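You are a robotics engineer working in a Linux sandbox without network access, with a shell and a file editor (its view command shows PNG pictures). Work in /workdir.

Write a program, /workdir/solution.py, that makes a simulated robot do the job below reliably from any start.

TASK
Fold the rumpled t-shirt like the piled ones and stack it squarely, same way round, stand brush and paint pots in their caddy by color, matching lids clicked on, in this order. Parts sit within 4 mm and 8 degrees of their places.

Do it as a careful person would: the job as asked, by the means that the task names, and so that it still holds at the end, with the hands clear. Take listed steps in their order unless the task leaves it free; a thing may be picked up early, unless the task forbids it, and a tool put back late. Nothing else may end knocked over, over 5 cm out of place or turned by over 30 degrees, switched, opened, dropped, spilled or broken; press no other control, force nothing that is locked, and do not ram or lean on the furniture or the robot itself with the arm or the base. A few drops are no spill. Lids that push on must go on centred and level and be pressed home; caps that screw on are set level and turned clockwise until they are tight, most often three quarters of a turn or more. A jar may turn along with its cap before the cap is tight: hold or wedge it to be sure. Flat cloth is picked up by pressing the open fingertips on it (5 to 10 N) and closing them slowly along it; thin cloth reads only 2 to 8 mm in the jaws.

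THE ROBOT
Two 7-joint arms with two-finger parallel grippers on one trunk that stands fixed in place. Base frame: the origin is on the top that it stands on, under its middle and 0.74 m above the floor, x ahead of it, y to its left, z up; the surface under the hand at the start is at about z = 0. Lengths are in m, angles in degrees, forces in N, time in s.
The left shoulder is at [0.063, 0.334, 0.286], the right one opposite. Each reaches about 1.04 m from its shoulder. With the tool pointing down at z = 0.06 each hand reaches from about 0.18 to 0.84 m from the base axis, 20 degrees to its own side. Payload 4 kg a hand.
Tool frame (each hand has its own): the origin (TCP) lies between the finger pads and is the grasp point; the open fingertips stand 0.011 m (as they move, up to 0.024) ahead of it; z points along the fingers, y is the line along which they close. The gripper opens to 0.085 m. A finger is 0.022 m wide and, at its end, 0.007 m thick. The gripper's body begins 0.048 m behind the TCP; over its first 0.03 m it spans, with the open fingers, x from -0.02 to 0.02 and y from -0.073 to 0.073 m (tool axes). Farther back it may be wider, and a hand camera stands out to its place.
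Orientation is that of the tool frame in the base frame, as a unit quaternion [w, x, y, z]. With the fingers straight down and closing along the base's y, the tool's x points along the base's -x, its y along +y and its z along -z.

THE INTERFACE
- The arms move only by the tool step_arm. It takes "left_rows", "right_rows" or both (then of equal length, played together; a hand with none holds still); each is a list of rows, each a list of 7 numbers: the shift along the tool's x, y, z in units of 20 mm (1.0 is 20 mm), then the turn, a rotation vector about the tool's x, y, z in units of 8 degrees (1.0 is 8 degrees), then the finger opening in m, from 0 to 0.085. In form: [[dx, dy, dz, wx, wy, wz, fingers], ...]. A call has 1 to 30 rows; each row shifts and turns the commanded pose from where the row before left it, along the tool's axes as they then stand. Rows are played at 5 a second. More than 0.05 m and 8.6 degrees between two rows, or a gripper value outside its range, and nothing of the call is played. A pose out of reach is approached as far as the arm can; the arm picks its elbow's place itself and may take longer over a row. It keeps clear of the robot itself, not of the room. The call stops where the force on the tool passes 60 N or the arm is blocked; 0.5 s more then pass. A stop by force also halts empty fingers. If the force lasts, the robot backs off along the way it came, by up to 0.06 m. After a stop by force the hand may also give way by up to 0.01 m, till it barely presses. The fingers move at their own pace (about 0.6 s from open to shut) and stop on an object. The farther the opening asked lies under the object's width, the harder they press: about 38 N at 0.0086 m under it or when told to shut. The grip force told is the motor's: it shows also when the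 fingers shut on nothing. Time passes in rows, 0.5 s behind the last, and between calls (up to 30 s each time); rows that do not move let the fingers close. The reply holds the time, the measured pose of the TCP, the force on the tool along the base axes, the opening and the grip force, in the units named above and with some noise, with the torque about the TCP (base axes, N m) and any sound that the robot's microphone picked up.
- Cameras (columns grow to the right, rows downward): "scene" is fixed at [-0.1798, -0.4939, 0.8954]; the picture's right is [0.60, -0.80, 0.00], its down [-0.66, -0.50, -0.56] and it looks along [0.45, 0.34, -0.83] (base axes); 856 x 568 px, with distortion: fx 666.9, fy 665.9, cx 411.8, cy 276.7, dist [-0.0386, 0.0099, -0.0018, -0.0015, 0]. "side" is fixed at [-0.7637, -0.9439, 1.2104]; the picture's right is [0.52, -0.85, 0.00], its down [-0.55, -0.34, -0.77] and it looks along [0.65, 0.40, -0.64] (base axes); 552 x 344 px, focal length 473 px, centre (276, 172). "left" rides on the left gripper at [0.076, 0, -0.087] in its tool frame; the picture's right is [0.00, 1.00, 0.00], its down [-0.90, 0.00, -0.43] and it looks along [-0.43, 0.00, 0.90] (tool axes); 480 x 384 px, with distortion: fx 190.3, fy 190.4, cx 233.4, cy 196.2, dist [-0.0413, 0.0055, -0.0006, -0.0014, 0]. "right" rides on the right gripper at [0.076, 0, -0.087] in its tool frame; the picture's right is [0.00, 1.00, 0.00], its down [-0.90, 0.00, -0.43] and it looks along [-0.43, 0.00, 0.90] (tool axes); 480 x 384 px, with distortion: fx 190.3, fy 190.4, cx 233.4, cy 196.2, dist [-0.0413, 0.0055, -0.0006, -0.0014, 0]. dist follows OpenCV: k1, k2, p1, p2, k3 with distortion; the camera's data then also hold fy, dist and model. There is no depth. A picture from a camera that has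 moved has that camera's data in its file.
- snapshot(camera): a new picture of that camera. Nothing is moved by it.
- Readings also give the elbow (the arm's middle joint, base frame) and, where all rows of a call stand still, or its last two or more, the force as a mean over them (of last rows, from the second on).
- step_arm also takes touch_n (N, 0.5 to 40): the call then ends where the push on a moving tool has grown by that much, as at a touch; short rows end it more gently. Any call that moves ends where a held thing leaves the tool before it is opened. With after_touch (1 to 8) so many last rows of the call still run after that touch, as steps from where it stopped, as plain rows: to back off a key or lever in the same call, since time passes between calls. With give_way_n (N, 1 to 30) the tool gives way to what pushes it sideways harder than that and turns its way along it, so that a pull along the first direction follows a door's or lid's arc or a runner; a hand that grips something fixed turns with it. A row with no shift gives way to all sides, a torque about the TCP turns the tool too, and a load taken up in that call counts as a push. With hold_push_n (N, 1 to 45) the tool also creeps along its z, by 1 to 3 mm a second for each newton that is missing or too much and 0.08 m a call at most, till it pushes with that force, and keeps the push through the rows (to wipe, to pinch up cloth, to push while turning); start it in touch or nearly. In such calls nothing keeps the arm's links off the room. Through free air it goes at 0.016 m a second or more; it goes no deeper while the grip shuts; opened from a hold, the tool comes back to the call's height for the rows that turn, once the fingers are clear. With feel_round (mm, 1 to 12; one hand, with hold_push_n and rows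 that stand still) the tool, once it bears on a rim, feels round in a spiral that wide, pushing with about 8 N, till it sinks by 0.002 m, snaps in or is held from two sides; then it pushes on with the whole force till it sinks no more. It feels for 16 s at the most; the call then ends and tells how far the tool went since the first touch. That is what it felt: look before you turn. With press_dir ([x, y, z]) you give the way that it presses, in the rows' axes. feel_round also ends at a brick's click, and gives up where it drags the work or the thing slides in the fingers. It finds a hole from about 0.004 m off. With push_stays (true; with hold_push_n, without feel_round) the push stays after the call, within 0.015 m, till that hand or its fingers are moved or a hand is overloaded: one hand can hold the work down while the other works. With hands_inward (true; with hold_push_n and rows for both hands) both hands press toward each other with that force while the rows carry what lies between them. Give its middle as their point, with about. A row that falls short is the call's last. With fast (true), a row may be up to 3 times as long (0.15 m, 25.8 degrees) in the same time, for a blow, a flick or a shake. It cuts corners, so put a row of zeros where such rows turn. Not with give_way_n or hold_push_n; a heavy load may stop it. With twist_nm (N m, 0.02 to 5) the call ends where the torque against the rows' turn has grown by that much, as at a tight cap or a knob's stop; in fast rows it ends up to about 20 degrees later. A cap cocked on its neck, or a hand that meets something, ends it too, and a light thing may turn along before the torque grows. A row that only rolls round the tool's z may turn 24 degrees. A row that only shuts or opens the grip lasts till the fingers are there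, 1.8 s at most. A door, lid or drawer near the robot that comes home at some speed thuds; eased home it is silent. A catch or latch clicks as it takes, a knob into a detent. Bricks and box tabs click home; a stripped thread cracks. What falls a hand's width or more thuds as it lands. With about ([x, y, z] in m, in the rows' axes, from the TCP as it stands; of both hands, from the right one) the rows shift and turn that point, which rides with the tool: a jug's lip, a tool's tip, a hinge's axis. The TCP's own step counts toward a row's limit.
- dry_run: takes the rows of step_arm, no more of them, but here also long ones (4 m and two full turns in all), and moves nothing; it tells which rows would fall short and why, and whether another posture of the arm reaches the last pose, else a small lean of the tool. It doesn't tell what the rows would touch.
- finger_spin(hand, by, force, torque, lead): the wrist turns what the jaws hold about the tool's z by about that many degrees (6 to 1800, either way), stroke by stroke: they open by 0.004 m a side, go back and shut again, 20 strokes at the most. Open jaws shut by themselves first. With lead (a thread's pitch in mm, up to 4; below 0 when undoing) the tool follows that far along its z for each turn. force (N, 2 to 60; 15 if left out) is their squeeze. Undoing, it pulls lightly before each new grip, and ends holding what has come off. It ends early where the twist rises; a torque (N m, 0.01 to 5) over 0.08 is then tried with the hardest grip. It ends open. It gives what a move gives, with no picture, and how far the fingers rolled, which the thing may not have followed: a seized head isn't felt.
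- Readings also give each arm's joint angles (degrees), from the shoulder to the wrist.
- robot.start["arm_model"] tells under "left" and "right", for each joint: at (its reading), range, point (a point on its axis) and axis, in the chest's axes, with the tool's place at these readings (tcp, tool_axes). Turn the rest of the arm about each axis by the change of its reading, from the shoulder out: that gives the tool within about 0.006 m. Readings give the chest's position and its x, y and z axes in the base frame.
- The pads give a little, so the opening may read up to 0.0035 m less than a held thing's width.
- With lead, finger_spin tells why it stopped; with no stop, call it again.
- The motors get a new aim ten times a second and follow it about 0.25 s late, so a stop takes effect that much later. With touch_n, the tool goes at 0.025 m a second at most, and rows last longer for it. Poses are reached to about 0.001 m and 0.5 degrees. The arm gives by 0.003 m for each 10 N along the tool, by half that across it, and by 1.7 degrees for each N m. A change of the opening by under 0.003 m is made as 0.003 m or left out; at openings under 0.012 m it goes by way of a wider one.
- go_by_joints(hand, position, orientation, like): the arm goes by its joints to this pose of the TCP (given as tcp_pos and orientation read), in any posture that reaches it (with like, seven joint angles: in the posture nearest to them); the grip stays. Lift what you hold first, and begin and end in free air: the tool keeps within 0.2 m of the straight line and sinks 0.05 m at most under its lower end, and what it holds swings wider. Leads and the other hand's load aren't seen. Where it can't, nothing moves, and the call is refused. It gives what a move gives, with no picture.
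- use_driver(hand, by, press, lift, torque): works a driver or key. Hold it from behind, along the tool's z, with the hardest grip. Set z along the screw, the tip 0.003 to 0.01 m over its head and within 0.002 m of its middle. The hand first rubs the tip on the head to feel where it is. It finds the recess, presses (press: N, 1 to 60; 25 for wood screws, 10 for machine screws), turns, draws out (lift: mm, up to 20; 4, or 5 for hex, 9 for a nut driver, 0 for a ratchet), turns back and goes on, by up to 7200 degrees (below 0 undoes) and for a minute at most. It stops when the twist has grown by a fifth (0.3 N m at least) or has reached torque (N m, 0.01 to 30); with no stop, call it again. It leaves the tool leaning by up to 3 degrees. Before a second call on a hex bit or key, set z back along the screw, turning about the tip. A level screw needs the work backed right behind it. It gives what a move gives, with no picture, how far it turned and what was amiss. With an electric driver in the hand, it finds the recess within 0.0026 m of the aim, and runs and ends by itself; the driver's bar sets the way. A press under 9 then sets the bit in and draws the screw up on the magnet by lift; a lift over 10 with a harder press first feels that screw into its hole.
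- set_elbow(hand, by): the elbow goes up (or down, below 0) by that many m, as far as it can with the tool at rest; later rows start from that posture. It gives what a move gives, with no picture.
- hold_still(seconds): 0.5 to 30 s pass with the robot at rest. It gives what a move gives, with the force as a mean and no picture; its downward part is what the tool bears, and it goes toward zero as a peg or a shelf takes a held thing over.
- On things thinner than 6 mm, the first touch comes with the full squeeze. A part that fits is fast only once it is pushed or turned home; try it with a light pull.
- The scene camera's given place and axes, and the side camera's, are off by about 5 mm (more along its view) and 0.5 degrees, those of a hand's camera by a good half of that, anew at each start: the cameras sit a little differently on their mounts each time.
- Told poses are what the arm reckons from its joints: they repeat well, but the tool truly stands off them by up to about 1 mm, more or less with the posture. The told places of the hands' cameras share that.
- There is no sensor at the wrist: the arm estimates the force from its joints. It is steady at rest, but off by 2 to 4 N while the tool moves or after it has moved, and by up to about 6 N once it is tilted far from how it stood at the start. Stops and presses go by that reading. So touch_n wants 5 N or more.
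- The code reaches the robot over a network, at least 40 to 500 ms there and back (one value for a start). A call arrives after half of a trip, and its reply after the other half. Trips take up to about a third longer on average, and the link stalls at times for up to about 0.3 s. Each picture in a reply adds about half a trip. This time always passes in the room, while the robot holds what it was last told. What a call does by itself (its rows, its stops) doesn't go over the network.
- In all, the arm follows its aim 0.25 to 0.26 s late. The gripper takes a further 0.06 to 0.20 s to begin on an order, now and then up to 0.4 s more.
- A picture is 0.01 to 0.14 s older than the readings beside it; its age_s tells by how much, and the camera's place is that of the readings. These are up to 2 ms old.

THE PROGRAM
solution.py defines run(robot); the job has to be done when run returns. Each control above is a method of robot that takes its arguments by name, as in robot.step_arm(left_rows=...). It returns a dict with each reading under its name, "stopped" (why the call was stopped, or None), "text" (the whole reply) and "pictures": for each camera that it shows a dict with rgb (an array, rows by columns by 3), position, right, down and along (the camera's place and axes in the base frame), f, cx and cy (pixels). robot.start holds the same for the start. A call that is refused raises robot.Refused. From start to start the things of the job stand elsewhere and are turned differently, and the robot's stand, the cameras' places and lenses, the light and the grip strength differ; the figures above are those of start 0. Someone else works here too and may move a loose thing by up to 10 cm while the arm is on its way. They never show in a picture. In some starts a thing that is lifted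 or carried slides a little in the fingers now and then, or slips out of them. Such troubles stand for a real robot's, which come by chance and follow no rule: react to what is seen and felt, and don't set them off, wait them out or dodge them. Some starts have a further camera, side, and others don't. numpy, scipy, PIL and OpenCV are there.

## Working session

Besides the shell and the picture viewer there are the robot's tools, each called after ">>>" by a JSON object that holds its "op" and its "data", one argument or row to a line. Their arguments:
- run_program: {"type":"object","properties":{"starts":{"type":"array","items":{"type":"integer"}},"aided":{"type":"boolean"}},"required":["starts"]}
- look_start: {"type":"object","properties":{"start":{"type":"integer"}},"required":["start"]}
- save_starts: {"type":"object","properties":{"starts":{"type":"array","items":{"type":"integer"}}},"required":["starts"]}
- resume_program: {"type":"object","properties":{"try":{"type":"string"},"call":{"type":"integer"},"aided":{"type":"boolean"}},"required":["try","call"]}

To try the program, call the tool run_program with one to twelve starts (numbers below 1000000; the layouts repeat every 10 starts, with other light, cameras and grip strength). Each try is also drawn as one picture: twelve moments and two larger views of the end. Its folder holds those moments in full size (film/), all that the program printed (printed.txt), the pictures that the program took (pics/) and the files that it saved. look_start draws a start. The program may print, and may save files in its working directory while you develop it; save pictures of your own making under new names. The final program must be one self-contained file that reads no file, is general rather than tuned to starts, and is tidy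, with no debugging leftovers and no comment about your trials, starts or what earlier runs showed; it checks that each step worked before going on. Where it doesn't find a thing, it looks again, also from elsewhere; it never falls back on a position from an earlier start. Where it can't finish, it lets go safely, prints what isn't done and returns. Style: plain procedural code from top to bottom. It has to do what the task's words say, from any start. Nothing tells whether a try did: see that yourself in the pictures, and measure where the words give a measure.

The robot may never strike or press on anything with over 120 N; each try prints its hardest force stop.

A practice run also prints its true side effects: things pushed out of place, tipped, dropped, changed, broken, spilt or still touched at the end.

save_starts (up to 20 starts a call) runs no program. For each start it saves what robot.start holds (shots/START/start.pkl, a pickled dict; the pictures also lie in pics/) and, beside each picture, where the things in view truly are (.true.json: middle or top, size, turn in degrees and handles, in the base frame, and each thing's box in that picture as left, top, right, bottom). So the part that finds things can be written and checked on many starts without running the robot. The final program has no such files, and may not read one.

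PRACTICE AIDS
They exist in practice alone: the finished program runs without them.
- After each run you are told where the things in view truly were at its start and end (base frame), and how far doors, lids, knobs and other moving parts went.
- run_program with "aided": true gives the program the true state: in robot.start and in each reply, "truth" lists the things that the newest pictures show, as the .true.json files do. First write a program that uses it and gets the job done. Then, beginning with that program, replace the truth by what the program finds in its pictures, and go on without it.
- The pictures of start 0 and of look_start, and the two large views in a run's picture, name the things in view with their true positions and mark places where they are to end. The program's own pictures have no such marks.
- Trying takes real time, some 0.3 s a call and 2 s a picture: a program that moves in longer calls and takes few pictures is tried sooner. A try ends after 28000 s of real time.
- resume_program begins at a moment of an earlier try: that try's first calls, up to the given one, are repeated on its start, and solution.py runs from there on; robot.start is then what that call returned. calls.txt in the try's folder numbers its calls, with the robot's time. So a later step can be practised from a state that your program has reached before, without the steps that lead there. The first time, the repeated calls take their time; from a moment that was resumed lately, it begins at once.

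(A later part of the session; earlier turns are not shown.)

```bash
cd /workdir; cat src/b2_shirt_do.py
```

```text
# ---------------------------------------------------------------- spreading the shirt

WORK_MIDDLE = 0.33
SLACK_SPAN = 0.41
SIDE = {"left": -1, "right": 1}
HANG_HEIGHT, CLEAR_HEIGHT, LAID_HEIGHT = 0.42, 0.12, 0.032


def spot(aside, back):
    """A place on the table, so far to the right of the free part's middle and back from the wall."""
    distance, ahead = job["wall"]
    return turned((distance - back, -WORK_MIDDLE - aside), ahead)


def aside_of(place):
    return (place - spot(0, 0)) @ toward(job["wall"][1] - 90)


def yaw_near(hand, point, wanted):
    """The yaw nearest to the wanted one that the wrist can take at a point."""
    out = bearing(hand, point)
    return np.clip(wanted, out + 18, out + 342)


def find_wall():
    for place, yaw in (((0.38, 0.0), 135), ((0.36, 0.08), 90), ((0.42, 0.04), 45)):
        move("left", way(place, z=0.33, yaw=yaw))
        job["wall"] = wall_in(look("left"))
        if job["wall"] is not None:
            return
    raise RuntimeError("the table's far edge is not to be seen")


def park(hand):
    """A pose beside the free part of the table, out of the other arm's way."""
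    place = spot(0.25, 0.4) if hand == "right" else spot(-0.35, 0.18)
    return way(place, z=0.3, yaw=bearing(hand, place) + 180, lean=(0, 0))


def cloth_view(around):
    low = {hand: way(z=CLEAR_HEIGHT) for hand in HANDS if pose_of(hand)[2] < CLEAR_HEIGHT - 0.01}
    view = view_pose("left", around, 0.4, job["wall"][1], 0.17)
    gap = view[:2] - SHOULDER["right"][:2]
    view[:2] += toward(heading(gap)) * max(0.21 - length(gap), 0)
    view[6] = OPEN
    if not play(*[low] * bool(low), {"left": view, "right": park("right")}):
        move("right", park("right"))
        move("left", view)
    picture = look("left")
    for hand in HANDS:
        raise_elbow(hand)
    return picture


def see_shirt(first=None):
    """Look for the shirt from above till all of it shows."""
    ahead = job["wall"][1]
    for around in (spot(-0.02, 0.29) if first is None else first, spot(-0.1, 0.45), spot(0.05, 0.4), spot(-0.2, 0.25)):
        for _ in range(3):
            pieces = [piece for piece in pieces_in(cloth_view(around), around, 0.004)
                      if aside_of(piece["points"].mean(0)) > -0.41]
            if not pieces:
                break
            shirt = max(pieces, key=lambda piece: len(piece["points"]))
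            if shirt["whole"]:
                return shirt
            around = (farthest(shirt["points"], ahead) + farthest(shirt["points"], ahead + 180)) / 2
            around -= toward(ahead - 90) * (aside_of(around) + 0.05)
    raise RuntimeError("the shirt is not to be seen")


def holds_cloth(hand):
    return job["opening"][hand] == 0 and opening_of(hand) > 0.001


def at_fingertips(point, yaw, lean, opening):
    """The pose that has the fingertips' lowest edge at a point."""
    axes = tool_axes(way(yaw=yaw, lean=lean))
    place = point + [0, 0, 0.011 * abs(axes[2, 0]) + opening / 2 * abs(axes[2, 1])] - axes[:, 2] * tip_ahead(opening)
    return way(place, yaw=yaw, lean=lean, opening=opening)


def pinch(places, yaws, opening=0.03, leans=None, ground=0.0):
    """Press the open fingertips on the cloth and close them along it. Tells whether all hands hold it."""
    leans = {hand: reach_lean(hand, at_height(places[hand], ground + 0.025)) + (leans[hand] if leans else 0)
             for hand in places}

    def stage(hands, opening, z, **more):
        return dict({hand: at_fingertips(at_height(places[hand], ground + z), yaws[hand], leans[hand], opening)
                     for hand in hands}, **more)

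    empty, approach = list(places), [0.09, 0.015]
    for depth in (0.001, 0.0025):
        if not empty or not play(*[stage(empty, opening, z) for z in approach]):
            break
        play(stage(empty, opening, -depth, stride=0.007), stage(empty, 0, -depth))
        empty, approach = [hand for hand in places if not holds_cloth(hand)], [0.02] * 3
    return not empty


def release(hands, brushing=(), onward=(0, 0)):
    """Open the fingers and lift the hands. An edge that was turned over curls back unless it is brushed onward."""
    now = {hand: pose_of(hand) for hand in hands}
    play(*[{hand: way(opening=0.03) for hand in hands}] * 2, {hand: way(z=now[hand][2] + 0.004) for hand in hands},
         dict({hand: way(now[hand][:2] + onward) for hand in brushing}, stride=0.012),
         {hand: way(z=max(now[hand][2] + 0.06, CLEAR_HEIGHT)) for hand in hands})


def hang_and_lay(places, outward, stretch=False, brushing=()):
    """Lift the shirt by two places, let it hang free and draw it out over the table.

    Outward is toward the wall, else it goes toward the robot. Tells whether that worked.
    """
    ahead = job["wall"][1]
    places = dict(zip(HANDS, sorted(places, key=lambda place: -place @ toward(ahead + 70))))
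    line = places["right"] - places["left"]
    yaws = {hand: yaw_near(hand, places[hand], wrap(heading(line) + 180, ahead + 90)) for hand in HANDS}

    def stage(span, back, z, **more):
        spots = {hand: at_height(spot(SIDE[hand] * span / 2, back), z) for hand in HANDS}
        return dict({hand: way(spots[hand], yaw=ahead + 90, lean=reach_lean(hand, spots[hand])) for hand in HANDS}, **more)

    span = min(length(line) - 0.002, SLACK_SPAN)
    if pinch(places, yaws) and play(stage(span, 0.29, HANG_HEIGHT)):
        for _ in range(2 * stretch):
            if span < SLACK_SPAN:
                taut = not play(stage(SLACK_SPAN, 0.29, HANG_HEIGHT, stride=0.005), touch_n=5.5)
                span = length((pose_of("left") - pose_of("right"))[:2]) - 0.02 if taut else SLACK_SPAN
        drop = 0.3 if span > 0.36 else 0.375
        first, last = (0.115 + drop, 0.115) if outward else (0.08, 0.08 + drop)
        path = [(first, HANG_HEIGHT), (first, drop + 0.01), (last, LAID_HEIGHT)]
        if all(map(holds_cloth, HANDS)) and play(*[stage(span, back, z) for back, z in path]):
            release(HANDS, brushing, 0.035 * toward(ahead))
            return True
    lay_down()
    return False


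def lay_down():
    """Let go of the cloth, but not from a height: what hangs is trailed across the table by one hand."""
    holding = [hand for hand in HANDS if holds_cloth(hand) and pose_of(hand)[2] > CLEAR_HEIGHT][:1]
    others = [hand for hand in HANDS if hand not in holding and job["opening"][hand] < OPEN]
    if others:
        release(others)
    for hand in holding:
        other = HANDS[hand == "left"]
        go_to(other, park(other))
        place = at_height(spot(-0.03 - 0.1 * SIDE[hand], 0.28), HANG_HEIGHT)
        go_to(hand, way(place, yaw=yaw_near(hand, place, pose_of(hand)[3]), lean=reach_lean(hand, place)))
        move(hand, way(spot(0.2 * SIDE[hand] - 0.03, 0.28), z=LAID_HEIGHT, lean=(0, 0)))
        release([hand])


def go_to(hand, goal):
    """Go to a pose at height. To or from the pile the left arm goes by its joints, which keeps its elbow off the wall."""
    now = pose_of(hand)
    if hand == "left" and min(now[0], goal[0]) < 0.02:
        angles = [bearing(hand, now), bearing(hand, goal)]
        for angle in angles if abs(angles[1] - angles[0]) > 30 else angles[1:]:
            pose = way(SHOULDER[hand][:2] + 0.22 * toward(angle), z=max(now[2], 0.28), yaw=angle + 90, lean=(0, 0))
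            go_by_joints(hand, pose, [-angle, -10, 0, 122, 0, 68, 90])
    return move(hand, goal)


def hang_by_one(place, ground=0.0):
    """Lift the shirt by one place and trail it across the free part of the table."""
    yaw = bearing("left", place) + 90
    go_to("left", way(place, z=0.25, yaw=yaw, lean=reach_lean("left", at_height(place, 0.25))))
    hung = pinch({"left": place}, {"left": yaw}, ground=ground) and move("left", way(z=0.35))
    lay_down()
    return hung


def hang_by_tips(points, tips, outward):
    """Hang the shirt up by two tips, or by one where both hands have no room. Tells whether that worked."""
    places = [inside(points, tip, 0.012) for tip in tips]
    rightmost = max(places, key=aside_of)
    if length(places[0] - places[1]) < 0.16 or aside_of(rightmost) < -0.23:
        return hang_by_one(rightmost)
    return hang_and_lay(places, outward, stretch=True)


def spread_shirt():
    """Hang the shirt up and lay it down till it lies flat on its face, its hem toward the wall.

    The end that hangs free falls open, so it is the next to be held. Returns the shirt's own axes, and the shirt.
    """
    ahead = job["wall"][1]
    held, outward, misses, leeway = None, False, 0, 0.0
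    for attempt in range(36):
        shirt = see_shirt()
        points = shirt["points"]
        likeness, angle, corners = hem_of(points)
        frame = frame_of(points, angle, corners)
        along, across = in_frame(points, frame).T
        askew = abs(wrap(frame[1] - ahead - 180))
        has_hem = likeness > 0.9 and area(points) > 0.06
        is_open = held == "hem" and has_hem and askew < 12 and np.ptp(along) > 0.33
        tips = end_tips(points, ahead + 180 * outward)
        if is_open and area(shirt["print"]) > 0.001:
            held, hung = "side", hang_and_lay(from_frame([[0.015, 0.13], [0.31, 0.13]], frame), True)
        elif is_open and np.ptp(along) > 0.365 - leeway and min(across.max(), -across.min()) > 0.165 - leeway:
            return frame, shirt
        elif misses > 1:
            held, hung = None, hang_by_one(inside(points, farthest(points, ahead + 130 * misses), 0.015))
        elif has_hem and held != "hem":
            places = [inside(points, corner, 0.017) for corner in corners]
            held, outward, hung = "hem", True, hang_and_lay(places, True, brushing=HANDS if askew > 45 else ())
        elif held and attempt % 9 and length(tips[0] - tips[1]) > 0.16:
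            held, outward, hung = "end", not outward, hang_by_tips(points, tips, not outward)
        else:
            held, outward, hung = "tips", False, hang_by_tips(points, farthest_tips(points), False)
        held, misses, leeway = held if hung else None, 0 if hung else misses + 1, leeway + 0.004 * is_open
    raise RuntimeError("the shirt does not come to lie flat")


# ---------------------------------------------------------------- folding and stacking the shirt

FOLDED = np.array([0.197, 0.176])
PILE_TOP = 0.04
CREASE_SPAN, CARRY_HEIGHT = 0.12, 0.25
PAST_MAST = (-0.13, 0.105)


def fold_over(starts, ends, yaws, thickness, brushing, leans=None):
    """Pinch the cloth, carry it over in an arc and let go."""
    arc = []
    for angle in np.linspace(0, 180, 13)[1:]:
        arc.append({})
        for hand, start in starts.items():
            level, rise = toward(angle) * [-0.5, 0.36] + [0.5, 0]
            place = at_height(start + (ends[hand] - start) * level,
                              length(ends[hand] - start) * rise + thickness * angle / 180)
            lean = reach_lean(hand, place + [0, 0, 0.025]) + (leans[hand] if leans else 0)
            arc[-1][hand] = at_fingertips(place, yaws[hand], lean, 0)
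    folded = pinch(starts, yaws, leans=leans) and play(*arc)
    release(starts, brushing if folded else (), 0.032 * toward(heading(ends["left"] - starts["left"])))


def fold_side(frame, shirt, side):
    """Fold in all that lies beyond the folded width on one side. Returns the shirt as it then lies."""
    edge = FOLDED[1] / 2
    for _ in range(4):
        points = in_frame(shirt["points"], frame) * [1, side]
        beyond = points[points[:, 1] > edge + 0.012]
        if area(beyond) < 0.0003:
            break
        tips = [farthest(beyond, 135), farthest(beyond[beyond[:, 0] > beyond[:, 0].mean()], 80)]
        if length(tips[0] - tips[1]) < 0.18:
            tips = [farthest(beyond, 90)]
        tips = [inside(points, tip, 0.014) for tip in tips]
        starts, ends = {}, {}
        for hand, (along, across) in zip(HANDS, tips):
            inward = min(2 * edge + 0.012 - across, max(across - 0.074, 0.04))
            starts[hand], ends[hand] = from_frame([[along, across * side], [along, inward * side]], frame)
        yaw = wrap(frame[1], job["wall"][1], 180)
        fold_over(starts, ends, {"left": yaw, "right": yaw + 180}, 0.012, ["left"] if tips[0][0] < 0.15 else [])
        shirt = see_shirt(from_frame([SHIRT_LENGTH / 2, 0], frame))
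    return shirt


def is_oblong(shirt, frame, size, tolerance):
    """Whether the shirt fills an oblong of about that length and width in its own axes."""
    extent = size_of(shirt, frame)
    return (abs(extent - size) < tolerance).all() and area(shirt["points"]) > 0.83 * extent.prod()


def fold_half(frame, shirt):
    """Fold the strip's hem up to just short of its collar. Returns the shirt as it then lies."""
    points = in_frame(shirt["points"], frame)
    crease = points[:, 0].max() - FOLDED[0]
    hem = points[points[:, 0] < points[:, 0].min() + 0.06, 1]
    rightward = wrap(frame[1], job["wall"][1], 180) - 90
    starts, ends = {}, {}
    for hand in HANDS:
        across = (hem.min() + hem.max()) / 2 + 0.06 * SIDE[hand] * toward(rightward) @ toward(frame[1] + 90)
        along = points[np.argsort(abs(points[:, 1] - across))[:800], 0].min() + 0.013
        starts[hand] = from_frame([along, across], frame)
        ends[hand] = from_frame([2 * crease - along - 0.03, across], frame)
    fold_over(starts, ends, dict.fromkeys(HANDS, rightward + 180), 0.026, HANDS,
              {hand: -14 * SIDE[hand] * toward(rightward) for hand in HANDS})
    return see_shirt(from_frame([crease + FOLDED[0] / 2, 0], frame))


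def pile_view(around, z):
    view = view_pose("left", around, 0.28, bearing("left", around) + 90, 0.26)
    view[6] = OPEN
    go_to("left", view)
    return pieces_in(look("left"), around, z)


def see_pile():
    """Look for the pile beside the left arm till all of it shows."""
    for around in np.array([[-0.13, 0.15], [-0.2, 0.1], [-0.16, 0.25]]):
        for _ in range(3):
            pieces = [piece for piece in pile_view(around, PILE_TOP - 0.008)
                      if area(piece["points"]) > 0.01 and len(piece["print"])]
            if not pieces:
                break
            pile = min(pieces, key=lambda piece: length(piece["points"].mean(0) - around))
            if pile["whole"] and length(pile["points"].mean(0) - around) < 0.04:
                return pile
            around = pile["points"].mean(0)
    raise RuntimeError("the pile is not to be seen")


def on_crease(middle, angle, z, left_room=0.21):
    """Both hands' poses with the fingertips on the folded shirt's crease, its face toward a heading.

    The wrists lean apart, away from the left shoulder, and the right one stays in front of the mast.
    """
    shoulder, stage, apart = SHOULDER["left"][:2], {}, 0.08
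    for hand in HANDS[::-1]:
        outward = toward(angle - 90) * SIDE[hand]
        tip = middle + outward * CREASE_SPAN / 2
        wrist = tip + outward * apart
        room = np.interp(length(tip - shoulder), [0.075, 0.11], [0.29, left_room if hand == "left" else 0.21])
        while length(wrist - shoulder) < room:
            wrist = wrist - toward(angle) * 0.005
        if hand == "right" and wrist[0] < 0.08:
            wrist = np.maximum(wrist, PAST_MAST)
        apart = max(apart, 0.14 - (wrist - tip) @ outward)
        lean = toward(heading(tip - wrist)) * np.degrees(np.arcsin(length(tip - wrist) / (WRIST_TO_TCP + tip_ahead(0))))
        stage[hand] = way(at_fingertips(at_height(tip, z), angle + (270 if hand == "right" else -84), lean, 0)[:6])
    return stage


def pinch_crease(frame, shirt):
    """Take the folded shirt's crease in both hands and raise it about its collar end, till it hangs free."""
    points = in_frame(shirt["points"], frame)
    edge = points[points[:, 0] < points[:, 0].min() + 0.04, 1]
    across = (edge.min() + edge.max()) / 2
    ends = [points[abs(points[:, 1] - across - side * CREASE_SPAN / 2) < 0.015, 0].min() + 0.014 for side in (-1, 1)]
    middle = from_frame([np.mean(ends), across], frame)
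    angle = wrap(frame[1] + 180 - np.degrees((ends[1] - ends[0]) / CREASE_SPAN))
    right = toward(angle - 90)
    arc = [on_crease(middle - toward(angle) * 0.14 * (1 - level), angle, 0.005 + 0.18 * rise)
           for level, rise in toward(np.arange(15, 91, 15))]
    return (pinch({hand: middle + right * SIDE[hand] * CREASE_SPAN / 2 for hand in HANDS},
                  {"left": angle - 84, "right": angle + 270}, 0.04, {hand: -14 * SIDE[hand] * right for hand in HANDS})
            and play(*arc, on_crease(middle - toward(angle) * 0.14, angle, CARRY_HEIGHT), stride=0.025))


def draw_onto_pile(pile_frame, folded_length):
    """Let the hanging shirt down beyond the pile's collar edge and draw it over that edge, face up.

    Whether that works or not, the hands come back round the mast the way they went.
    """
    def over_pile(path):
        return [on_crease(from_frame([along, aside * np.clip(along / 0.1 + 0.5, 0, 1)], pile_frame), pile_frame[1], z, 0.28)
                for along, z in path]

    # Where the mast makes both hands lean to one side, they steer the shirt's lower end that way.
    leans = sum(pose[4:6] for pose in on_crease(from_frame([0.035, 0], pile_frame), pile_frame[1], 0.1).values())
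    aside = 0.001 * max(leans @ toward(pile_frame[1] - 90) - 10, 0)
    base = in_frame(SHOULDER["left"][:2], pile_frame)
    first = np.clip(base[0] - np.sqrt(max(0.107 ** 2 - (abs(base[1]) - CREASE_SPAN / 2) ** 2, 0)), 0.114, 0.135)
    last, low = 0.037 - folded_length / 2, PILE_TOP + 0.012
    gap = [on_crease(np.array([0.13, 0.07]), 45, CARRY_HEIGHT),
           on_crease(np.array([0.02, 0.16]), (45 + pile_frame[1]) / 2, CARRY_HEIGHT)]
    draw = over_pile([(0.085, 0.19), (0.035, 0.165), (-0.005, 0.12)])
    laid = (play(*gap, *over_pile([(first, CARRY_HEIGHT)]), stride=0.025)
            and play(*over_pile([(first, 0.205)]), *draw, *over_pile([(-0.035, 0.075), (last, 0.065), (last, low)]),
                     stride=0.018))
    if laid:
        brush = over_pile([(last, low + 0.012), (last - 0.032, low + 0.012), (last - 0.025, 0.12)])
        play(*[dict.fromkeys(HANDS, way(opening=0.035))] * 2, *brush[:2], dict(brush[2], stride=0.03), stride=0.012)
    reached = np.argmin([length((stage["right"] - pose_of("right"))[:3]) for stage in gap + draw])
    if not play(*(gap + draw)[reached::-1], stride=0.03) and pose_of("right")[0] < 0.05:
        raise RuntimeError("the right arm does not get back round the mast")
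    return laid


def lies_well(pile):
    """Whether the shirt shows smooth on the pile, its print up and its edges near the pile's."""
    pile_frame = frame_of_pile(pile)
    move("right", park("right"))
    stack = max(pile_view(pile_frame[0], PILE_TOP + 0.018), key=lambda piece: len(piece["points"]))
    outline, creases = (in_frame(stack[part], pile_frame) for part in ("points", "creases"))
    return (0.7 < area(stack["print"]) / area(pile["print"]) < 1.6 and (abs(outline) < FOLDED / 2 + 0.021).all()
            and area(creases[creases[:, 0] < 0.03]) < 0.0004)


def fetch_back(pile):
    """Bring the shirt back to the free part of the table from the hand, from the pile or from beside it."""
    holding = [hand for hand in HANDS if holds_cloth(hand)]
    if holding:
        play({hand: way(z=CARRY_HEIGHT) for hand in holding})
    lay_down()
    if holding:
        return
    move("right", park("right"))
    pile_frame = frame_of_pile(pile)
    for around in (pile_frame[0], SHOULDER["left"][:2] + 0.2 * toward(-80), spot(-0.13, 0.3)):
        points = np.concatenate([piece["points"] for piece in pile_view(around, 0.02)] + [np.zeros((0, 2))])
        loose = points[(abs(in_frame(points, pile_frame)) > FOLDED / 2 + 0.035).any(1)]
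        if area(loose) > 0.003:
            return hang_by_one(loose[length(loose - loose.mean(0)).argmin()])
    hang_by_one(pile_frame[0], PILE_TOP)


def fold_shirt():
    find_wall()
    for attempt in range(5):
        frame, shirt = spread_shirt()
        for side in (1, -1):
            shirt = fold_side(frame, shirt, side)
        frame = squared(shirt["points"], frame[1])
        for _ in range(3):
            if is_oblong(shirt, frame, [SHIRT_LENGTH - 0.01, FOLDED[1]], [0.03, 0.022]):
                shirt = fold_half(frame, shirt)
        if not is_oblong(shirt, frame, FOLDED, 0.022):
            continue
        pile = see_pile()
        go_to("left", park("left"))
        shirt = see_shirt(shirt["points"].mean(0))
        if pinch_crease(frame, shirt) and draw_onto_pile(frame_of_pile(pile), size_of(shirt, frame)[0]) and lies_well(pile):
            return
        if attempt < 4:
            fetch_back(pile)
    raise RuntimeError("the shirt does not come to lie neatly on the pile")
```

```bash
cd /workdir; cat src/c_paint_see.py; cat src/z_run.py
```

```text
# ---------------------------------------------------------------- seeing the paint things

BOARD_TOP, CADDY_TOP = 0.006, 0.03
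HEIGHT = {"brush": 0.072, "pot": 0.044, "lid": 0.012, "hole": 0.0}
RADIUS = {"brush": 0.009, "pot": 0.02, "lid": 0.0235}
SEEN_RADIUS = {"pot": 0.0192, "lid": 0.0228, "hole": 0.021}
SEAT = {"brush": 0.01, "pot": 0.012, "lid": 0.049, "hole": CADDY_TOP}
# In the caddy's own axes: three holes for pots, each with a colour label beside it, then the brush's.
CADDY_HALF = np.array([0.106, 0.032])
HOLES = np.array([[-0.0757, 0.006], [-0.0199, 0.006], [0.0359, 0.006], [0.0859, 0.006]])
HOLE_RADII = (0.021, 0.021, 0.021, 0.01)
BRUSH_HOLE = 3
LABEL_ASIDE = np.array([0, -0.0295])


def fit_circle(picture, middle, radius, kind, reach=0.004):
    """Fit a level circle to a "pot"'s rim, a "hole" or a "lid"'s outline: middle, radius, share that fits."""
    middle = np.array(middle, float)
    spokes = at_height(toward(np.arange(0, 360, 6)), 0)
    design = spokes + [0, 0, 1]
    # Where a lid's side faces the camera, its outline is its lower edge.
    lower = np.outer(spokes @ (picture["position"] - middle) > radius, [0, 0, HEIGHT["lid"] * (kind == "lid")])
    pixel = length(picture["position"] - middle) / picture["f"]
    for span in (reach, 2.5 * pixel, 2 * pixel):
        offsets = np.arange(-span - 3 * pixel, span + 3 * pixel, 0.1 * pixel)
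        colours = sample(picture, (middle - lower)[:, None] + spokes[:, None] * (radius + offsets)[:, None])
        seen = ndimage.minimum_filter1d(np.isfinite(colours).all((1, 2)), 3, mode="wrap")
        colours = ndimage.convolve1d(np.nan_to_num(colours), [0.25, 0.5, 0.25], axis=0, mode="wrap")
        if kind == "pot":
            response = -ndimage.gaussian_filter1d(colours[..., 2], 7, order=2) * 50
        elif kind == "hole":
            response = ndimage.gaussian_filter1d(colours[..., 0], 5, order=1) * 10
        else:
            response = length(ndimage.gaussian_filter1d(tint(colours), 8, axis=1, order=1)) * 1000
        found = offsets[30:-30][response[:, 30:-30].argmax(1)]
        strength = np.maximum(response[:, 30:-30].max(1), 0) * seen
        trust = np.minimum(strength / max(np.median(strength), 3), 1)
        weight = trust
        for scale in (2, 1, 0.5, 0.4, 0.4):
            change = np.linalg.lstsq(design * weight[:, None], found * weight, rcond=None)[0]
            miss = found - design @ change
            weight = trust / (1 + (miss / pixel / scale) ** 2)
        middle[:2] += change[:2]
        radius += change[2]
    return middle, radius, np.mean((abs(miss) < 0.6 * pixel) & (trust > 0.3))


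def ring(image, radius):
    """For each pixel, the values at 24 places round it."""
    shifts = np.round(toward(np.arange(0, 360, 15)) * radius).astype(int)
    return np.stack([np.roll(image, tuple(shift), (0, 1)) for shift in shifts])


def mostly(values):
    """The level that three quarters of the values round a ring reach."""
    return np.sort(np.nan_to_num(values, nan=-9), 0)[len(values) // 4]


def peaks(score, least, apart):
    """Indices of the local maxima over least, best first."""
    score = np.nan_to_num(score, nan=-np.inf)
    places = np.argwhere((score == ndimage.maximum_filter(score, apart)) & (score > least))
    return sorted(map(tuple, places), key=lambda place: -score[place])


def patch_colour(picture, points):
    """The colour of a patch, from the part with the least glare."""
    colours = sample(picture, points).reshape(-1, 3)
    return np.median(colours[np.argsort(colours.min(1))[:len(colours) // 3]], 0)


def discs_in(picture, around, kind, foot):
    """Open pots, lids or holes near a place, best first: (middle of the top, colour)."""
    pitch, wanted, top = 0.00125, SEEN_RADIUS[kind], foot + HEIGHT[kind]
    points = at_height(grid(around, 0.18, pitch), top)
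    colours = sample(picture, points)
    if np.isnan(colours).all():
        return []
    if kind == "pot":
        blue = np.log(colours[..., 2] + 12)
        inner, rim, outer = (ring(blue, (wanted + step) / pitch) for step in (-0.004, 0, 0.004))
        # Glare pales the paint inside the rim, and the bare table outside it is as white as the rim.
        outer = np.minimum(outer, np.nanpercentile(blue, 85) - 0.55)
        score = mostly(np.minimum(rim - inner + 0.15, rim - outer) + 0.2 * (rim - inner)) - 0.1
    elif kind == "hole":
        red = np.log(colours[..., 0] + 12)
        inner, outer = (ring(red, (wanted + step) / pitch) for step in (-0.002, 0.002))
        score = mostly(outer - inner)
    else:
        tints = tint(smooth(colours))
        inner, outer = (ring(tints, (wanted + step) / pitch) for step in (-0.004, 0.004))
        score = mostly(length(outer - inner)) - np.median(length(inner - tints), 0)
    found = []
    for place in peaks(score, 0.05, 25)[:14]:
        middle, radius, share = fit_circle(picture, points[place], wanted, kind)
        colour = patch_colour(picture, at_height(grid(middle, 0.011, 0.002), top))
        if share > 0.45 and abs(radius / wanted - 1) < 0.09 and np.isfinite(colour).all():
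            found.append((middle, colour))
    return found


def brush_in(picture, around, foot):
    """The middle of the top of the standing brush's red handle, or None."""
    points = at_height(grid(around, 0.18, 0.001), foot + HEIGHT["brush"] - 0.016)
    tints = tint(smooth(sample(picture, points)))
    red = (tints[..., 0] > 0.6) & (tints[..., 0] + tints[..., 1] > 0.35)
    labels, count = ndimage.label(ndimage.binary_opening(red, iterations=4))
    unseen = ndimage.binary_dilation(np.isnan(tints[..., 0]), iterations=3)
    blobs = [blob for blob in (labels == k + 1 for k in range(count))
             if 150 < blob.sum() < 1000 and not unseen[blob].any()]
    if not blobs:
        return None
    return points[max(blobs, key=lambda blob: tints[blob, 0].mean())].mean(0) + [0, 0, 0.016]


def slide_in(picture, kind, top):
    """How far a held pot or brush has slid down from where its top was, by the edges of its top."""
    slides = np.arange(-0.003, 0.021, 0.0005)
    away = heading(top - picture["position"])

    def tints(angle, inset):
        edge = top[:2] + toward(angle + np.arange(-20, 21, 5)) * (RADIUS[kind] - inset)
        return tint(sample(picture, np.array([at_height(edge, top[2] - slide) for slide in slides]), True).mean(1))

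    if kind == "brush":
        step = (tints(away, 0.002) - tints(away, -0.002))[:, 0]
    else:
        step = sum((tints(angle, 0.001) - tints(angle, 0.005))[:, 1:] @ [1, 2.5] for angle in (away, away + 180))
    return slides[np.nan_to_num(step).argmax()]


def holes_of(caddy):
    return at_height(caddy[0] + turned(HOLES, caddy[1]), CADDY_TOP)


def holes_in(picture, caddy):
    """The caddy's empty holes that show clearly, by their number."""
    fits = [fit_circle(picture, hole, radius, "hole", 0.006) for hole, radius in zip(holes_of(caddy), HOLE_RADII)]
    return {number: middle for number, (middle, radius, share) in enumerate(fits)
            if share > 0.65 and abs(radius - HOLE_RADII[number]) < 0.0014}


def label_colours(picture, caddy):
    patch = grid((0, 0), 0.012, 0.002) * [1, 0.15] + LABEL_ASIDE
    return np.array([patch_colour(picture, at_height(caddy[0] + turned(hole + patch, caddy[1]), CADDY_TOP))
                     for hole in HOLES[:3]])


def labels_show(picture, caddy):
    """Whether a label shows where the caddy would have it, once the labels are known."""
    return job["labels"] is None or (length(tint(label_colours(picture, caddy)) - tint(job["labels"])) < 0.25).any()


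def caddy_in(picture, around, last):
    """Find the caddy by its row of three: its (middle, heading) and what shows in each place.

    Its brush hole tells which way round it stands; once that is filled, its last heading does.
    """
    discs = []
    for kind in ("pot", "lid", "hole"):
        for top, colour in discs_in(picture, around, kind, SEAT[kind]):
            if all(length(project(picture, top) - project(picture, other[1])) > 12 for other in discs):
                discs.append((kind, top, colour))
    rows = []
    for row in itertools.permutations(discs, 3):
        places = np.array([top[:2] for _, top, _ in row])
        angle = heading(places[2] - places[0])
        caddy = (places - turned(HOLES[:3], angle)).mean(0), angle
        miss = length(holes_of(caddy)[:3, :2] - places).max()
        if miss < 0.0045 and (BRUSH_HOLE in holes_in(picture, caddy) if last is None
                              else abs(wrap(angle - last[1])) < 90 and labels_show(picture, caddy)):
            rows.append((miss, caddy, row))
    return min(rows, key=lambda each: each[0])[1:] if rows else (None, None)


# ---------------------------------------------------------------- the whole job

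def clear_hands():
    """Set down what the hands still hold, let go of it and lift them clear."""
    holding = [hand for hand in HANDS if opening_of(hand) > job["opening"][hand] + 0.001]
    if holding:
        play({hand: way(z=LAID_HEIGHT) for hand in holding}, stride=0.005, touch_n=6)
        play({hand: way(opening=min(opening_of(hand) + 0.02, OPEN)) for hand in holding})
    play({hand: way(z=max(pose_of(hand)[2], 0.2)) for hand in HANDS})


def run(robot):
    job.update({"robot": robot, "readings": dict(robot.start), "sounds": [],
                "opening": dict.fromkeys(HANDS, OPEN), "mount": dict.fromkeys(HANDS, np.zeros(6)),
                "wall": None, "caddy": None, "labels": None, "seated": [], "last seen": {}})
    steps = [("fold the shirt and stack it", fold_shirt),
             ("stand the brush and the pots in the caddy", fill_caddy),
             ("click the lids on", close_pots)]
    while steps:
        try:
            steps[0][1]()
        except (RuntimeError, robot.Refused) as trouble:
            print(f"Stopped: {trouble}. Not done: {'; '.join(name for name, _ in steps)}.")
            break
        steps.pop(0)
    clear_hands()
```

```bash
cd /workdir; cat src/d_paint_do.py; cat full.py
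```

```text
# ---------------------------------------------------------------- brush, pots and lids

PAINT_HAND = "right"
CLOSE_VIEW, CADDY_VIEW, WIDE_VIEW = 0.135, 0.17, 0.25
GRIP_DEPTH = {"brush": 0.022, "pot": 0.017, "lid": 0.0105}


def paint_yaw(point):
    """A yaw that keeps the camera on the arm's side and the fingers beside the caddy's row."""
    if job["caddy"] is None:
        return bearing(PAINT_HAND, point) + 250
    out = bearing(PAINT_HAND, job["caddy"][0])
    along = wrap(job["caddy"][1], out + 275, 180)
    return min(np.clip(out + 310, along - 20, along + 20), bearing(PAINT_HAND, point) + 338)


def paint_view(target, z, yaw=None, slant=0.15):
    yaw = paint_yaw(target) if yaw is None else yaw
    rise = [way(z=CLOSE_VIEW)] if pose_of(PAINT_HAND)[2] < CLOSE_VIEW - 0.01 else []
    move(PAINT_HAND, *rise, view_pose(PAINT_HAND, target, z, yaw, slant))
    return look(PAINT_HAND)


def search_places(first):
    """Where to look: at first, then round it on the sides that face the robot."""
    steps = ((0, 0), (-0.02, 0.12), (-0.04, -0.12), (-0.12, 0.0), (-0.05, 0.24), (-0.12, -0.2))
    return [first[:2] + turned(step, bearing(PAINT_HAND, first)) for step in steps]


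def middle_label(caddy):
    return caddy[0] + turned(HOLES[1] + LABEL_ASIDE, caddy[1])


def find_caddy():
    """Look for the caddy till it shows from close above. Returns what is in its three pot holes."""
    last = job["caddy"]
    first = SHOULDER[PAINT_HAND][:2] + 0.33 * toward(-15) if last is None else last[0]
    tries = [] if last is None else [(middle_label(last), CADDY_VIEW)]
    for around, z in tries + [(place, WIDE_VIEW) for place in search_places(first)]:
        for _ in range(3):
            caddy, contents = caddy_in(paint_view(around, z), around, last)
            if caddy is None:
                break
            if z < WIDE_VIEW and length(middle_label(caddy) - around) < 0.025:
                job["caddy"] = caddy
                return contents
            around, z = middle_label(caddy), CADDY_VIEW
    raise RuntimeError("the caddy is not to be seen")


def calibrate_camera():
    """Find how the hand's camera sits on its mount, from views of the caddy's holes at three yaws."""
    for _ in range(3):
        find_caddy()
        middle, angle = job["caddy"]
        pictures = [paint_view(middle, 0.16, paint_yaw(middle) - turn) for turn in (200, 100, 0)]
        marks = [(view, number, project(picture, hole)) for view, picture in enumerate(pictures)
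                 for number, hole in holes_in(picture, job["caddy"]).items()]

        def misses(guess):
            holes = holes_of((guess[6:8], np.degrees(guess[8])))
            cameras = [corrected(picture, guess) for picture in pictures]
            pixels = [project(cameras[view], holes[number]) - pixel for view, number, pixel in marks]
            return np.r_[np.ravel(pixels) / 0.3, guess[:3] / 0.003, guess[3:6] / 0.005]

        fit = least_squares(misses, np.r_[np.zeros(6), middle, np.radians(angle)], x_scale=0.001, loss="soft_l1")
        if len({view for view, _, _ in marks}) > 1 and np.sqrt(np.mean(fit.fun ** 2)) < 2:
            job["mount"][PAINT_HAND] = job["mount"][PAINT_HAND] + fit.x[:6]
            job["caddy"] = fit.x[6:8], np.degrees(fit.x[8])
            job["labels"] = label_colours(corrected(pictures[1], fit.x), job["caddy"])
            if len(marks) >= 8 and np.isfinite(job["labels"]).all():
                return
    raise RuntimeError("the caddy's holes and labels cannot be made out")


def hole_for(colour):
    """The number of the hole whose label has the nearest hue. Glare only adds grey, and shade only scales."""
    hues = [label - label.mean() for label in job["labels"]]
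    return int(np.argmin([distance_to_line(colour - colour.mean(), 0.55 * hue, 1.2 * hue) for hue in hues]))


def note_loose_things(picture, around):
    """Remember where the things that are not yet in the caddy show. Returns them as (kind, hole number)."""
    found = [(("brush", BRUSH_HOLE), top) for top in [brush_in(picture, around, BOARD_TOP)] if top is not None]
    taken = list(project(picture, at_height(holes_of(job["caddy"]), SEAT["pot"] + HEIGHT["pot"])))
    for kind in ("pot", "lid"):
        for top, colour in discs_in(picture, around, kind, BOARD_TOP):
            if length(np.array(taken) - project(picture, top)).min() > 12:
                found.append(((kind, hole_for(colour)), top))
                taken.append(project(picture, top))
    found = {thing: top for thing, top in reversed(found) if thing not in job["seated"]
             and (abs(turned(top[:2] - job["caddy"][0], -job["caddy"][1])) > CADDY_HALF).any()}
    job["last seen"].update(found)
    return found


def find_thing(kind, number):
    """Look for a loose thing till it shows from close above. Returns the middle of its top."""
    tries = [(job["last seen"][kind, number], CLOSE_VIEW)] if (kind, number) in job["last seen"] else []
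    beside_caddy = job["caddy"][0] + turned((0, -0.11), job["caddy"][1])
    for around, z in tries + [(place, WIDE_VIEW) for place in search_places(beside_caddy)]:
        for _ in range(4):
            top = note_loose_things(paint_view(around, z), around).get((kind, number))
            if top is None:
                break
            if z < WIDE_VIEW and length(top[:2] - around[:2]) < (0.004 if kind == "brush" else 0.015):
                return top
            around, z = top, CLOSE_VIEW
    raise RuntimeError(f"a {kind} is not to be seen")


def grip_yaw(top, kind):
    """The yaw that leaves the fingers most room among the neighbours."""
    neighbours = [(other[:2], RADIUS[each]) for (each, _), other in job["last seen"].items()
                  if (each != "lid" or kind == "lid") and length(other[:2] - top[:2]) > 0.025]
    neighbours += [(hole[:2], 0.034) for hole in holes_of(job["caddy"])]
    usual = paint_yaw(top)

    def merit(yaw):
        side = toward(yaw + 90) * (RADIUS[kind] + 0.02)
        room = min(distance_to_line(other, top[:2] - side, top[:2] + side) - radius for other, radius in neighbours)
        return min(room, 0.012) - 1e-5 * abs(yaw - usual)

    return max([usual, *(bearing(PAINT_HAND, top) + np.arange(170, 341, 5))], key=merit)


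def holding(kind):
    return abs(opening_of(PAINT_HAND) + 0.001 - 2 * RADIUS[kind]) < 0.004


def let_go(kind):
    move(PAINT_HAND, way(opening=2 * RADIUS[kind] + 0.011))
    move(PAINT_HAND, way(z=max(pose_of(PAINT_HAND)[2] + 0.02, CLOSE_VIEW)))


def take(kind, number):
    """Grip a loose thing by its top. Returns where its top is in the tool's axes, or None."""
    top = find_thing(kind, number)
    yaw = grip_yaw(top, kind)
    lean = reach_lean(PAINT_HAND, top, yaw)
    axes = tool_axes(way(yaw=yaw, lean=lean))
    place = top - axes[:, 2] * tip_ahead(2 * RADIUS[kind]) + [0, 0, 0.011 * abs(axes[2, 0]) - GRIP_DEPTH[kind]]
    move(PAINT_HAND, way(place[:2], yaw=yaw, lean=lean, opening=2 * RADIUS[kind] + 0.016),
         way(z=place[2] + GRIP_DEPTH[kind] + 0.008))
    if not move(PAINT_HAND, way(place), stride=0.005, touch_n=9):
        move(PAINT_HAND, way(z=CLOSE_VIEW))
        return None
    move(PAINT_HAND, way(place, opening=0))
    if not holding(kind):
        let_go(kind)
        return None
    now = pose_of(PAINT_HAND)
    return (top - now[:3]) @ tool_axes(now) * [1, 0, 1]


def carry(kind, number, held, target):
    """Bring the held thing, level and just over what stands on its way, to a little above target."""
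    now = pose_of(PAINT_HAND)
    yaw = paint_yaw(target)
    lean = turned(now[4:6], yaw - now[3])
    to_foot = tool_axes(way(yaw=yaw, lean=lean)) @ held - [0, 0, HEIGHT[kind]]
    place = target - to_foot
    tops = [top[2] for thing, top in job["last seen"].items() if thing != (kind, number)
            and distance_to_line(top[:2], now[:2], place[:2]) < RADIUS[thing[0]] + RADIUS[kind] + 0.013]
    over = max(CADDY_TOP, target[2], *tops) + GRIP_DEPTH[kind] + 0.003 - to_foot[2]
    return (move(PAINT_HAND, way(z=max(over, now[2] + 0.02)), way(place[:2], yaw=yaw, lean=lean), stride=0.025)
            and move(PAINT_HAND, way(place + [0, 0, GRIP_DEPTH[kind]]), stride=0.02) and holding(kind))


def foot_height(kind, held):
    now = pose_of(PAINT_HAND)
    return now[2] + (tool_axes(now) @ held)[2] - HEIGHT[kind]


def after_slide(kind, held):
    """Where the held thing's top is in the tool's axes by now."""
    now = pose_of(PAINT_HAND)
    axes = tool_axes(now)
    return held - axes[2] * slide_in(look(PAINT_HAND), kind, now[:3] + axes @ held)


def lower(by):
    move(PAINT_HAND, way(z=pose_of(PAINT_HAND)[2] - by), stride=0.004, touch_n=7)


def put_back(kind, number, held):
    """Stand the held thing where it was taken from, to take it anew."""
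    if holding(kind) and carry(kind, number, held, at_height(job["last seen"][kind, number], BOARD_TOP + 0.005)):
        lower(GRIP_DEPTH[kind] + 0.018)
    let_go(kind)


def target_for(kind, number):
    """The middle of the hole that a thing goes in, or of the rim that a lid goes on; None if it is covered."""
    hole = holes_of(job["caddy"])[number]
    picture = paint_view(hole, CLOSE_VIEW, slant=0.25 if number == BRUSH_HOLE else 0.15)
    if kind != "lid":
        return holes_in(picture, job["caddy"]).get(number)
    rims = [top for top, _ in discs_in(picture, hole, "pot", SEAT["pot"]) if length(top[:2] - hole[:2]) < 0.008]
    return rims[0] if rims else None


def is_seated(kind, number):
    """Whether the thing is seen at its place in the caddy."""
    contents = find_caddy()
    if kind != "brush":
        return contents[number][0] == kind and hole_for(contents[number][2]) == number
    hole = holes_of(job["caddy"])[number]
    top = brush_in(paint_view(hole, CLOSE_VIEW + 0.02, slant=0.25), hole, SEAT[kind])
    return top is not None and length(top[:2] - hole[:2]) < 0.008


def note_seated(kind, number):
    job["seated"].append((kind, number))
    job["last seen"][kind, number] = at_height(holes_of(job["caddy"])[number], SEAT[kind] + HEIGHT[kind])


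def stand_in_caddy(kind, number):
    for _ in range(6):
        target = target_for(kind, number)
        held = None if target is None else take(kind, number)
        if held is not None:
            if carry(kind, number, held, target):
                lower(GRIP_DEPTH[kind] + 0.028)
                held = after_slide(kind, held)
            if foot_height(kind, held) > CADDY_TOP - 0.008:
                put_back(kind, number, held)
            else:
                let_go(kind)
        if is_seated(kind, number):
            return note_seated(kind, number)
    raise RuntimeError(f"a {kind} does not go into its hole")


def snapped():
    return any("snap" in sound or "click" in sound for sound in job["sounds"])


def press_lid(number):
    """Press a lid that lies on its pot home with the shut fingertips. Tells whether it is down."""
    hole = holes_of(job["caddy"])[number]
    home = SEAT["lid"] + HEIGHT["lid"] + tip_ahead(0)
    move(PAINT_HAND, way(hole[:2], yaw=paint_yaw(hole), lean=(0, 0), opening=0), way(z=home + 0.018))
    lower(0.022)
    push(PAINT_HAND, 36, 2.5)
    down = snapped() or abs(pose_of(PAINT_HAND)[2] - home) < 0.002
    move(PAINT_HAND, way(z=CLOSE_VIEW), way(opening=OPEN))
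    return down


def click_lid_on(number):
    for _ in range(6):
        target = target_for("lid", number)
        held = None if target is None else take("lid", number)
        job["sounds"].clear()
        if held is not None:
            if carry("lid", number, held, target):
                lower(GRIP_DEPTH["lid"] + 0.012)
                if holding("lid") and foot_height("lid", held) > SEAT["lid"] - 0.001:
                    push(PAINT_HAND, 28, 2)
                if holding("lid") and not snapped() and foot_height("lid", held) > SEAT["lid"] + 0.002:
                    push(PAINT_HAND, 30, 1, feel_round=3)
            if not snapped() and abs(foot_height("lid", held) - SEAT["lid"]) > 0.004:
                put_back("lid", number, held)
            else:
                let_go("lid")
        if is_seated("lid", number) and (snapped() or press_lid(number)):
            return note_seated("lid", number)
    raise RuntimeError("a lid does not click on")


def fill_caddy():
    calibrate_camera()
    stand_in_caddy("brush", BRUSH_HOLE)
    for number in range(3):
        stand_in_caddy("pot", number)


def close_pots():
    for number in range(3):
        click_lid_on(number)
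import sys; sys.path.insert(0,'/workdir')
from devinit import *
trace(M,'wall_in','frame_of','frame_of_pile','size_of','is_oblong','lies_well','fetch_back','pinch_crease','draw_onto_pile','hang_and_lay','hang_by_one','is_seated','after_slide','find_thing','take','target_for','calibrate_camera','put_back','press_lid')
def run(robot):
    robot=Spy(robot); viz.hook(M,robot); VARY(startno())
    M.run(robot)
```

```bash
cd /workdir; tail -60 runs/045_start110/log.txt | cut -c1-200; ls runs/045_start110/pics | tail -30; cat t13.py; cat mont.py; cat seq.py
```

```text
TAKE lid 0 -> [0.0002 0.     0.0109]
#145 t=334.6 rt=1435  r[0.3799, -0.3137, 0.0934] F[-1.9, -0.6, -2.3] o=0.0465/43.5 q3=-52 ev=-0.16  
#146 t=335.6 rt=1437  r[0.3793, -0.3131, 0.0885] F[-2.4, 1.5, -0.8] o=0.0465/44.1 q3=-51 ev=-0.15  
#147 t=337.6 rt=1441 {'touch_n': 7} r[0.379, -0.3136, 0.0731] F[-1.4, 1.6, 2.1] o=0.0465/43.8 q3=-48 ev=-0.14 STOP stopped in row 6 (right hand): touch 
#148 t=340.4 rt=1448 {'hold_push_n': 28} r[0.3796, -0.3133, 0.0692] F[-5.5, -0.3, 27.1] o=0.0456/42.1 q3=-47 ev=-0.14  ['heard: snap']
#149 t=342.7 rt=1453  r[0.3797, -0.3132, 0.0695] F[-0.8, 0.6, -0.2] o=0.0585/0.1 q3=-47 ev=-0.14  
#150 t=343.8 rt=1455  r[0.3789, -0.3138, 0.1247] F[-1.8, 1.0, -0.9] o=0.0585/0.1 q3=-57 ev=-0.18  
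#151 t=346.2 rt=1457  r[0.4195, -0.4033, 0.17] F[-1.0, 0.7, -1.0] o=0.0585/0.1 q3=-61 ev=-0.23  
#152 snap right
IS_SEATED lid 0 -> True
#153 t=348.9 rt=1462  r[0.4421, -0.3884, 0.135] F[-2.2, 0.0, -1.2] o=0.0585/0.0 q3=-56 ev=-0.21  
#154 snap right
TARGET_FOR lid 1 -> [ 0.4189 -0.3524  0.056 ]
#155 t=351.2 rt=1466  r[0.2861, -0.4637, 0.1347] F[-0.2, 0.3, -1.0] o=0.0585/0.0 q3=-68 ev=-0.31  
#156 snap right
FIND_THING lid 1 -> [ 0.2628 -0.4286  0.018 ]
#157 t=353.5 rt=1470  r[0.2642, -0.4298, 0.0491] F[-2.1, -0.5, -1.6] o=0.0636/0.1 q3=-47 ev=-0.28  
#158 t=355.0 rt=1472 {'touch_n': 9} r[0.2644, -0.4307, 0.0302] F[-1.6, 0.6, -1.2] o=0.0636/0.1 q3=-41 ev=-0.26  
#159 t=356.9 rt=1475  r[0.2644, -0.4308, 0.0303] F[-1.6, 0.7, -1.1] o=0.0459/43.8 q3=-41 ev=-0.26  
TAKE lid 1 -> [ 0.0014 -0.      0.0125]
#160 t=359.7 rt=1481  r[0.4206, -0.3538, 0.0988] F[-2.0, -0.1, 0.5] o=0.0459/41.6 q3=-54 ev=-0.19  
#161 t=360.8 rt=1485  r[0.4194, -0.3548, 0.0909] F[-1.9, 0.2, -1.3] o=0.0459/41.1 q3=-53 ev=-0.19  
#162 t=363.0 rt=1489 {'touch_n': 7} r[0.4199, -0.355, 0.0737] F[-2.0, 1.6, -2.1] o=0.0459/42.4 q3=-50 ev=-0.18 STOP stopped in row 6 (right hand): touch ['heard: snap']
#163 t=365.8 rt=1496 {'hold_push_n': 28} r[0.4215, -0.3548, 0.0709] F[-4.9, 0.6, 27.8] o=0.0459/41.0 q3=-50 ev=-0.18  
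#164 t=367.6 rt=1499  r[0.4212, -0.3547, 0.0701] F[-1.5, 0.5, -0.9] o=0.0585/0.0 q3=-50 ev=-0.18  
#165 t=368.8 rt=1501  r[0.4203, -0.3549, 0.1242] F[-0.1, 1.7, -3.7] o=0.0585/0.0 q3=-56 ev=-0.20  
#166 t=370.2 rt=1503  r[0.4184, -0.4043, 0.1706] F[-1.3, 0.4, -1.6] o=0.0585/0.2 q3=-59 ev=-0.23  
#167 snap right
IS_SEATED lid 1 -> True
#168 t=372.1 rt=1507  r[0.4844, -0.427, 0.1342] F[-1.4, -0.4, -0.3] o=0.0585/0.1 q3=-52 ev=-0.20  
#169 snap right
TARGET_FOR lid 2 -> [ 0.4586 -0.392   0.056 ]
#170 t=375.2 rt=1510  r[0.3413, -0.5178, 0.1341] F[-2.1, -0.5, -0.6] o=0.0585/0.1 q3=-59 ev=-0.31  
#171 snap right
FIND_THING lid 2 -> [ 0.3165 -0.4826  0.018 ]
#172 t=378.5 rt=1515  r[0.3152, -0.4829, 0.048] F[-2.0, 0.7, 1.2] o=0.0636/0.1 q3=-43 ev=-0.27  
#173 t=380.0 rt=1517 {'touch_n': 9} r[0.3172, -0.4822, 0.0294] F[-2.6, 0.4, -0.2] o=0.0636/0.0 q3=-38 ev=-0.26  
#174 t=381.9 rt=1520  r[0.3164, -0.4833, 0.0293] F[-1.7, 0.0, -0.8] o=0.0465/43.3 q3=-38 ev=-0.26  
TAKE lid 2 -> [0.0005 0.     0.0113]
#175 t=384.7 rt=1525  r[0.4589, -0.3917, 0.0968] F[-2.3, -0.5, -1.2] o=0.0456/40.9 q3=-49 ev=-0.18  
#176 t=385.7 rt=1527  r[0.4587, -0.393, 0.0904] F[-0.9, 0.2, 0.2] o=0.0456/41.2 q3=-48 ev=-0.18  
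#177 t=387.5 rt=1529 {'touch_n': 7} r[0.459, -0.3933, 0.0801] F[-1.0, 1.2, 0.2] o=0.0456/40.4 q3=-47 ev=-0.18 STOP stopped in row 5 (right hand): touch 
#178 t=390.2 rt=1538 {'hold_push_n': 28} r[0.4603, -0.3928, 0.0707] F[-7.9, 0.3, 26.1] o=0.0456/41.3 q3=-45 ev=-0.17  ['heard: snap']
#179 t=392.4 rt=1543  r[0.4603, -0.3928, 0.0711] F[-2.1, 1.2, 0.4] o=0.0585/0.0 q3=-45 ev=-0.17  
#180 t=393.7 rt=1545  r[0.4594, -0.3942, 0.1219] F[-0.9, 1.4, -1.7] o=0.0585/0.1 q3=-51 ev=-0.19  
#181 t=395.1 rt=1547  r[0.4202, -0.404, 0.1698] F[-1.5, 1.2, -1.1] o=0.0585/0.1 q3=-57 ev=-0.23  
#182 snap right
#183 t=397.2 rt=1550  r[0.444, -0.3916, 0.2503] F[-1.4, 1.0, -0.5] o=0.0585/0.1 q3=-61 ev=-0.22  
#184 snap right
#185 t=399.6 rt=1555  r[0.4356, -0.2704, 0.2495] F[-0.2, -1.0, -1.4] o=0.0585/0.0 q3=-60 ev=-0.17  
#186 snap right
#187 t=402.8 rt=1561  r[0.3922, -0.5079, 0.2494] F[-0.2, 0.9, -0.3] o=0.0585/0.1 q3=-63 ev=-0.28  
#188 snap right
#189 t=405.2 rt=1567  r[0.3254, -0.3785, 0.2498] F[-1.1, -0.5, -1.4] o=0.0585/0.0 q3=-81 ev=-0.21  
#190 snap right
#191 t=408.2 rt=1572  r[0.4196, -0.1489, 0.2521] F[-1.6, -0.7, -1.0] o=0.0585/0.0 q3=-60 ev=-0.10  
#192 snap right
#193 t=412.4 rt=1578  r[0.2994, -0.5814, 0.2495] F[-1.2, 1.4, -0.8] o=0.0585/0.2 q3=-64 ev=-0.30  
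#194 snap right
#195 t=414.1 rt=1581  l[-0.121, 0.1885, 0.2797] F[-0.1, 0.8, 0.5] o=0.0852/0.0 q3=-4 ev=0.34 r[0.2995, -0.5814, 0.2494] F[-1.1, 1.5, -0.7] o=0.0585/0.1 q3=-64 ev=-0.30  
171_right.json
171_right.png
173_right.json
173_right.png
185_right.json
185_right.png
187_right.json
187_right.png
189_right.json
189_right.png
201_right.json
201_right.png
203_right.json
203_right.png
205_right.json
205_right.png
217_right.json
217_right.png
219_right.json
219_right.png
221_right.json
221_right.png
224_right.json
224_right.png
226_right.json
226_right.png
228_right.json
228_right.png
230_right.json
230_right.png
import sys,glob,json,cv2,numpy as np
from main import *
def load(f):
    d=json.load(open(f[:-4]+'.json')); d={k:np.array(v) if isinstance(v,list) else v for k,v in d.items()}; d['rgb']=cv2.imread(f)[...,::-1].copy(); return d
if __name__=='__main__':
  for run in sys.argv[1:]:
    for f in sorted(glob.glob(f'runs/{run}/pics/*left.png'))[3:9]:
        p=load(f); ps=pieces_in(p,p['position'][:2],0.004)
        if not ps: continue
        s=max(ps,key=lambda q:len(q['points'])); P=s['points']; l,a,c=hem_of(P); fr=frame_of(P,a,c); al,ac=in_frame(P,fr).T
        print(run,f[-14:],'like %.3f area %.4f len %.3f %.3f reach %.3f %.3f print %.4f dir %.1f'%(l,area(P),al.min(),al.max(),ac.max(),-ac.min(),area(s['print']),fr[1]))
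import sys,glob,cv2,numpy as np
# usage: mont.py out cols height files...
out,cols,H=sys.argv[1],int(sys.argv[2]),int(sys.argv[3])
ims=[]
for f in sys.argv[4:]:
    im=cv2.imread(f); im=cv2.resize(im,(int(im.shape[1]*H/im.shape[0]),H),interpolation=cv2.INTER_AREA if H<im.shape[0] else cv2.INTER_CUBIC)
    cv2.putText(im,f.split('/')[-1][:-4],(3,14),0,0.5,(0,255,255),1); ims.append(im)
rows=[np.hstack(ims[i:i+cols]) for i in range(0,len(ims),cols)]
W=max(r.shape[1] for r in rows)
cv2.imwrite(out,np.vstack([np.pad(r,((0,0),(0,W-r.shape[1]),(0,0))) for r in rows]))
import sys,cv2,os,numpy as np,glob
# seq.py out height cols dir first last
out,H,C,d,a,b=sys.argv[1],int(sys.argv[2]),int(sys.argv[3]),sys.argv[4],int(sys.argv[5]),int(sys.argv[6]); W=int(H*400/340); r=[]
for m in range(a,b+1):
    f=f'runs/{d}/m{m:02d}.png'
    if not os.path.exists(f): break
    im=cv2.resize(cv2.imread(f),(W,H),interpolation=cv2.INTER_AREA); cv2.putText(im,f'{d.split("start")[1]}.{m}',(2,H-4),0,0.45,(0,0,255),1); r.append(im)
r+=[np.zeros((H,W,3),np.uint8)]*(-len(r)%C)
cv2.imwrite(out,np.vstack([np.hstack(r[i:i+C]) for i in range(0,len(r),C)]))
```

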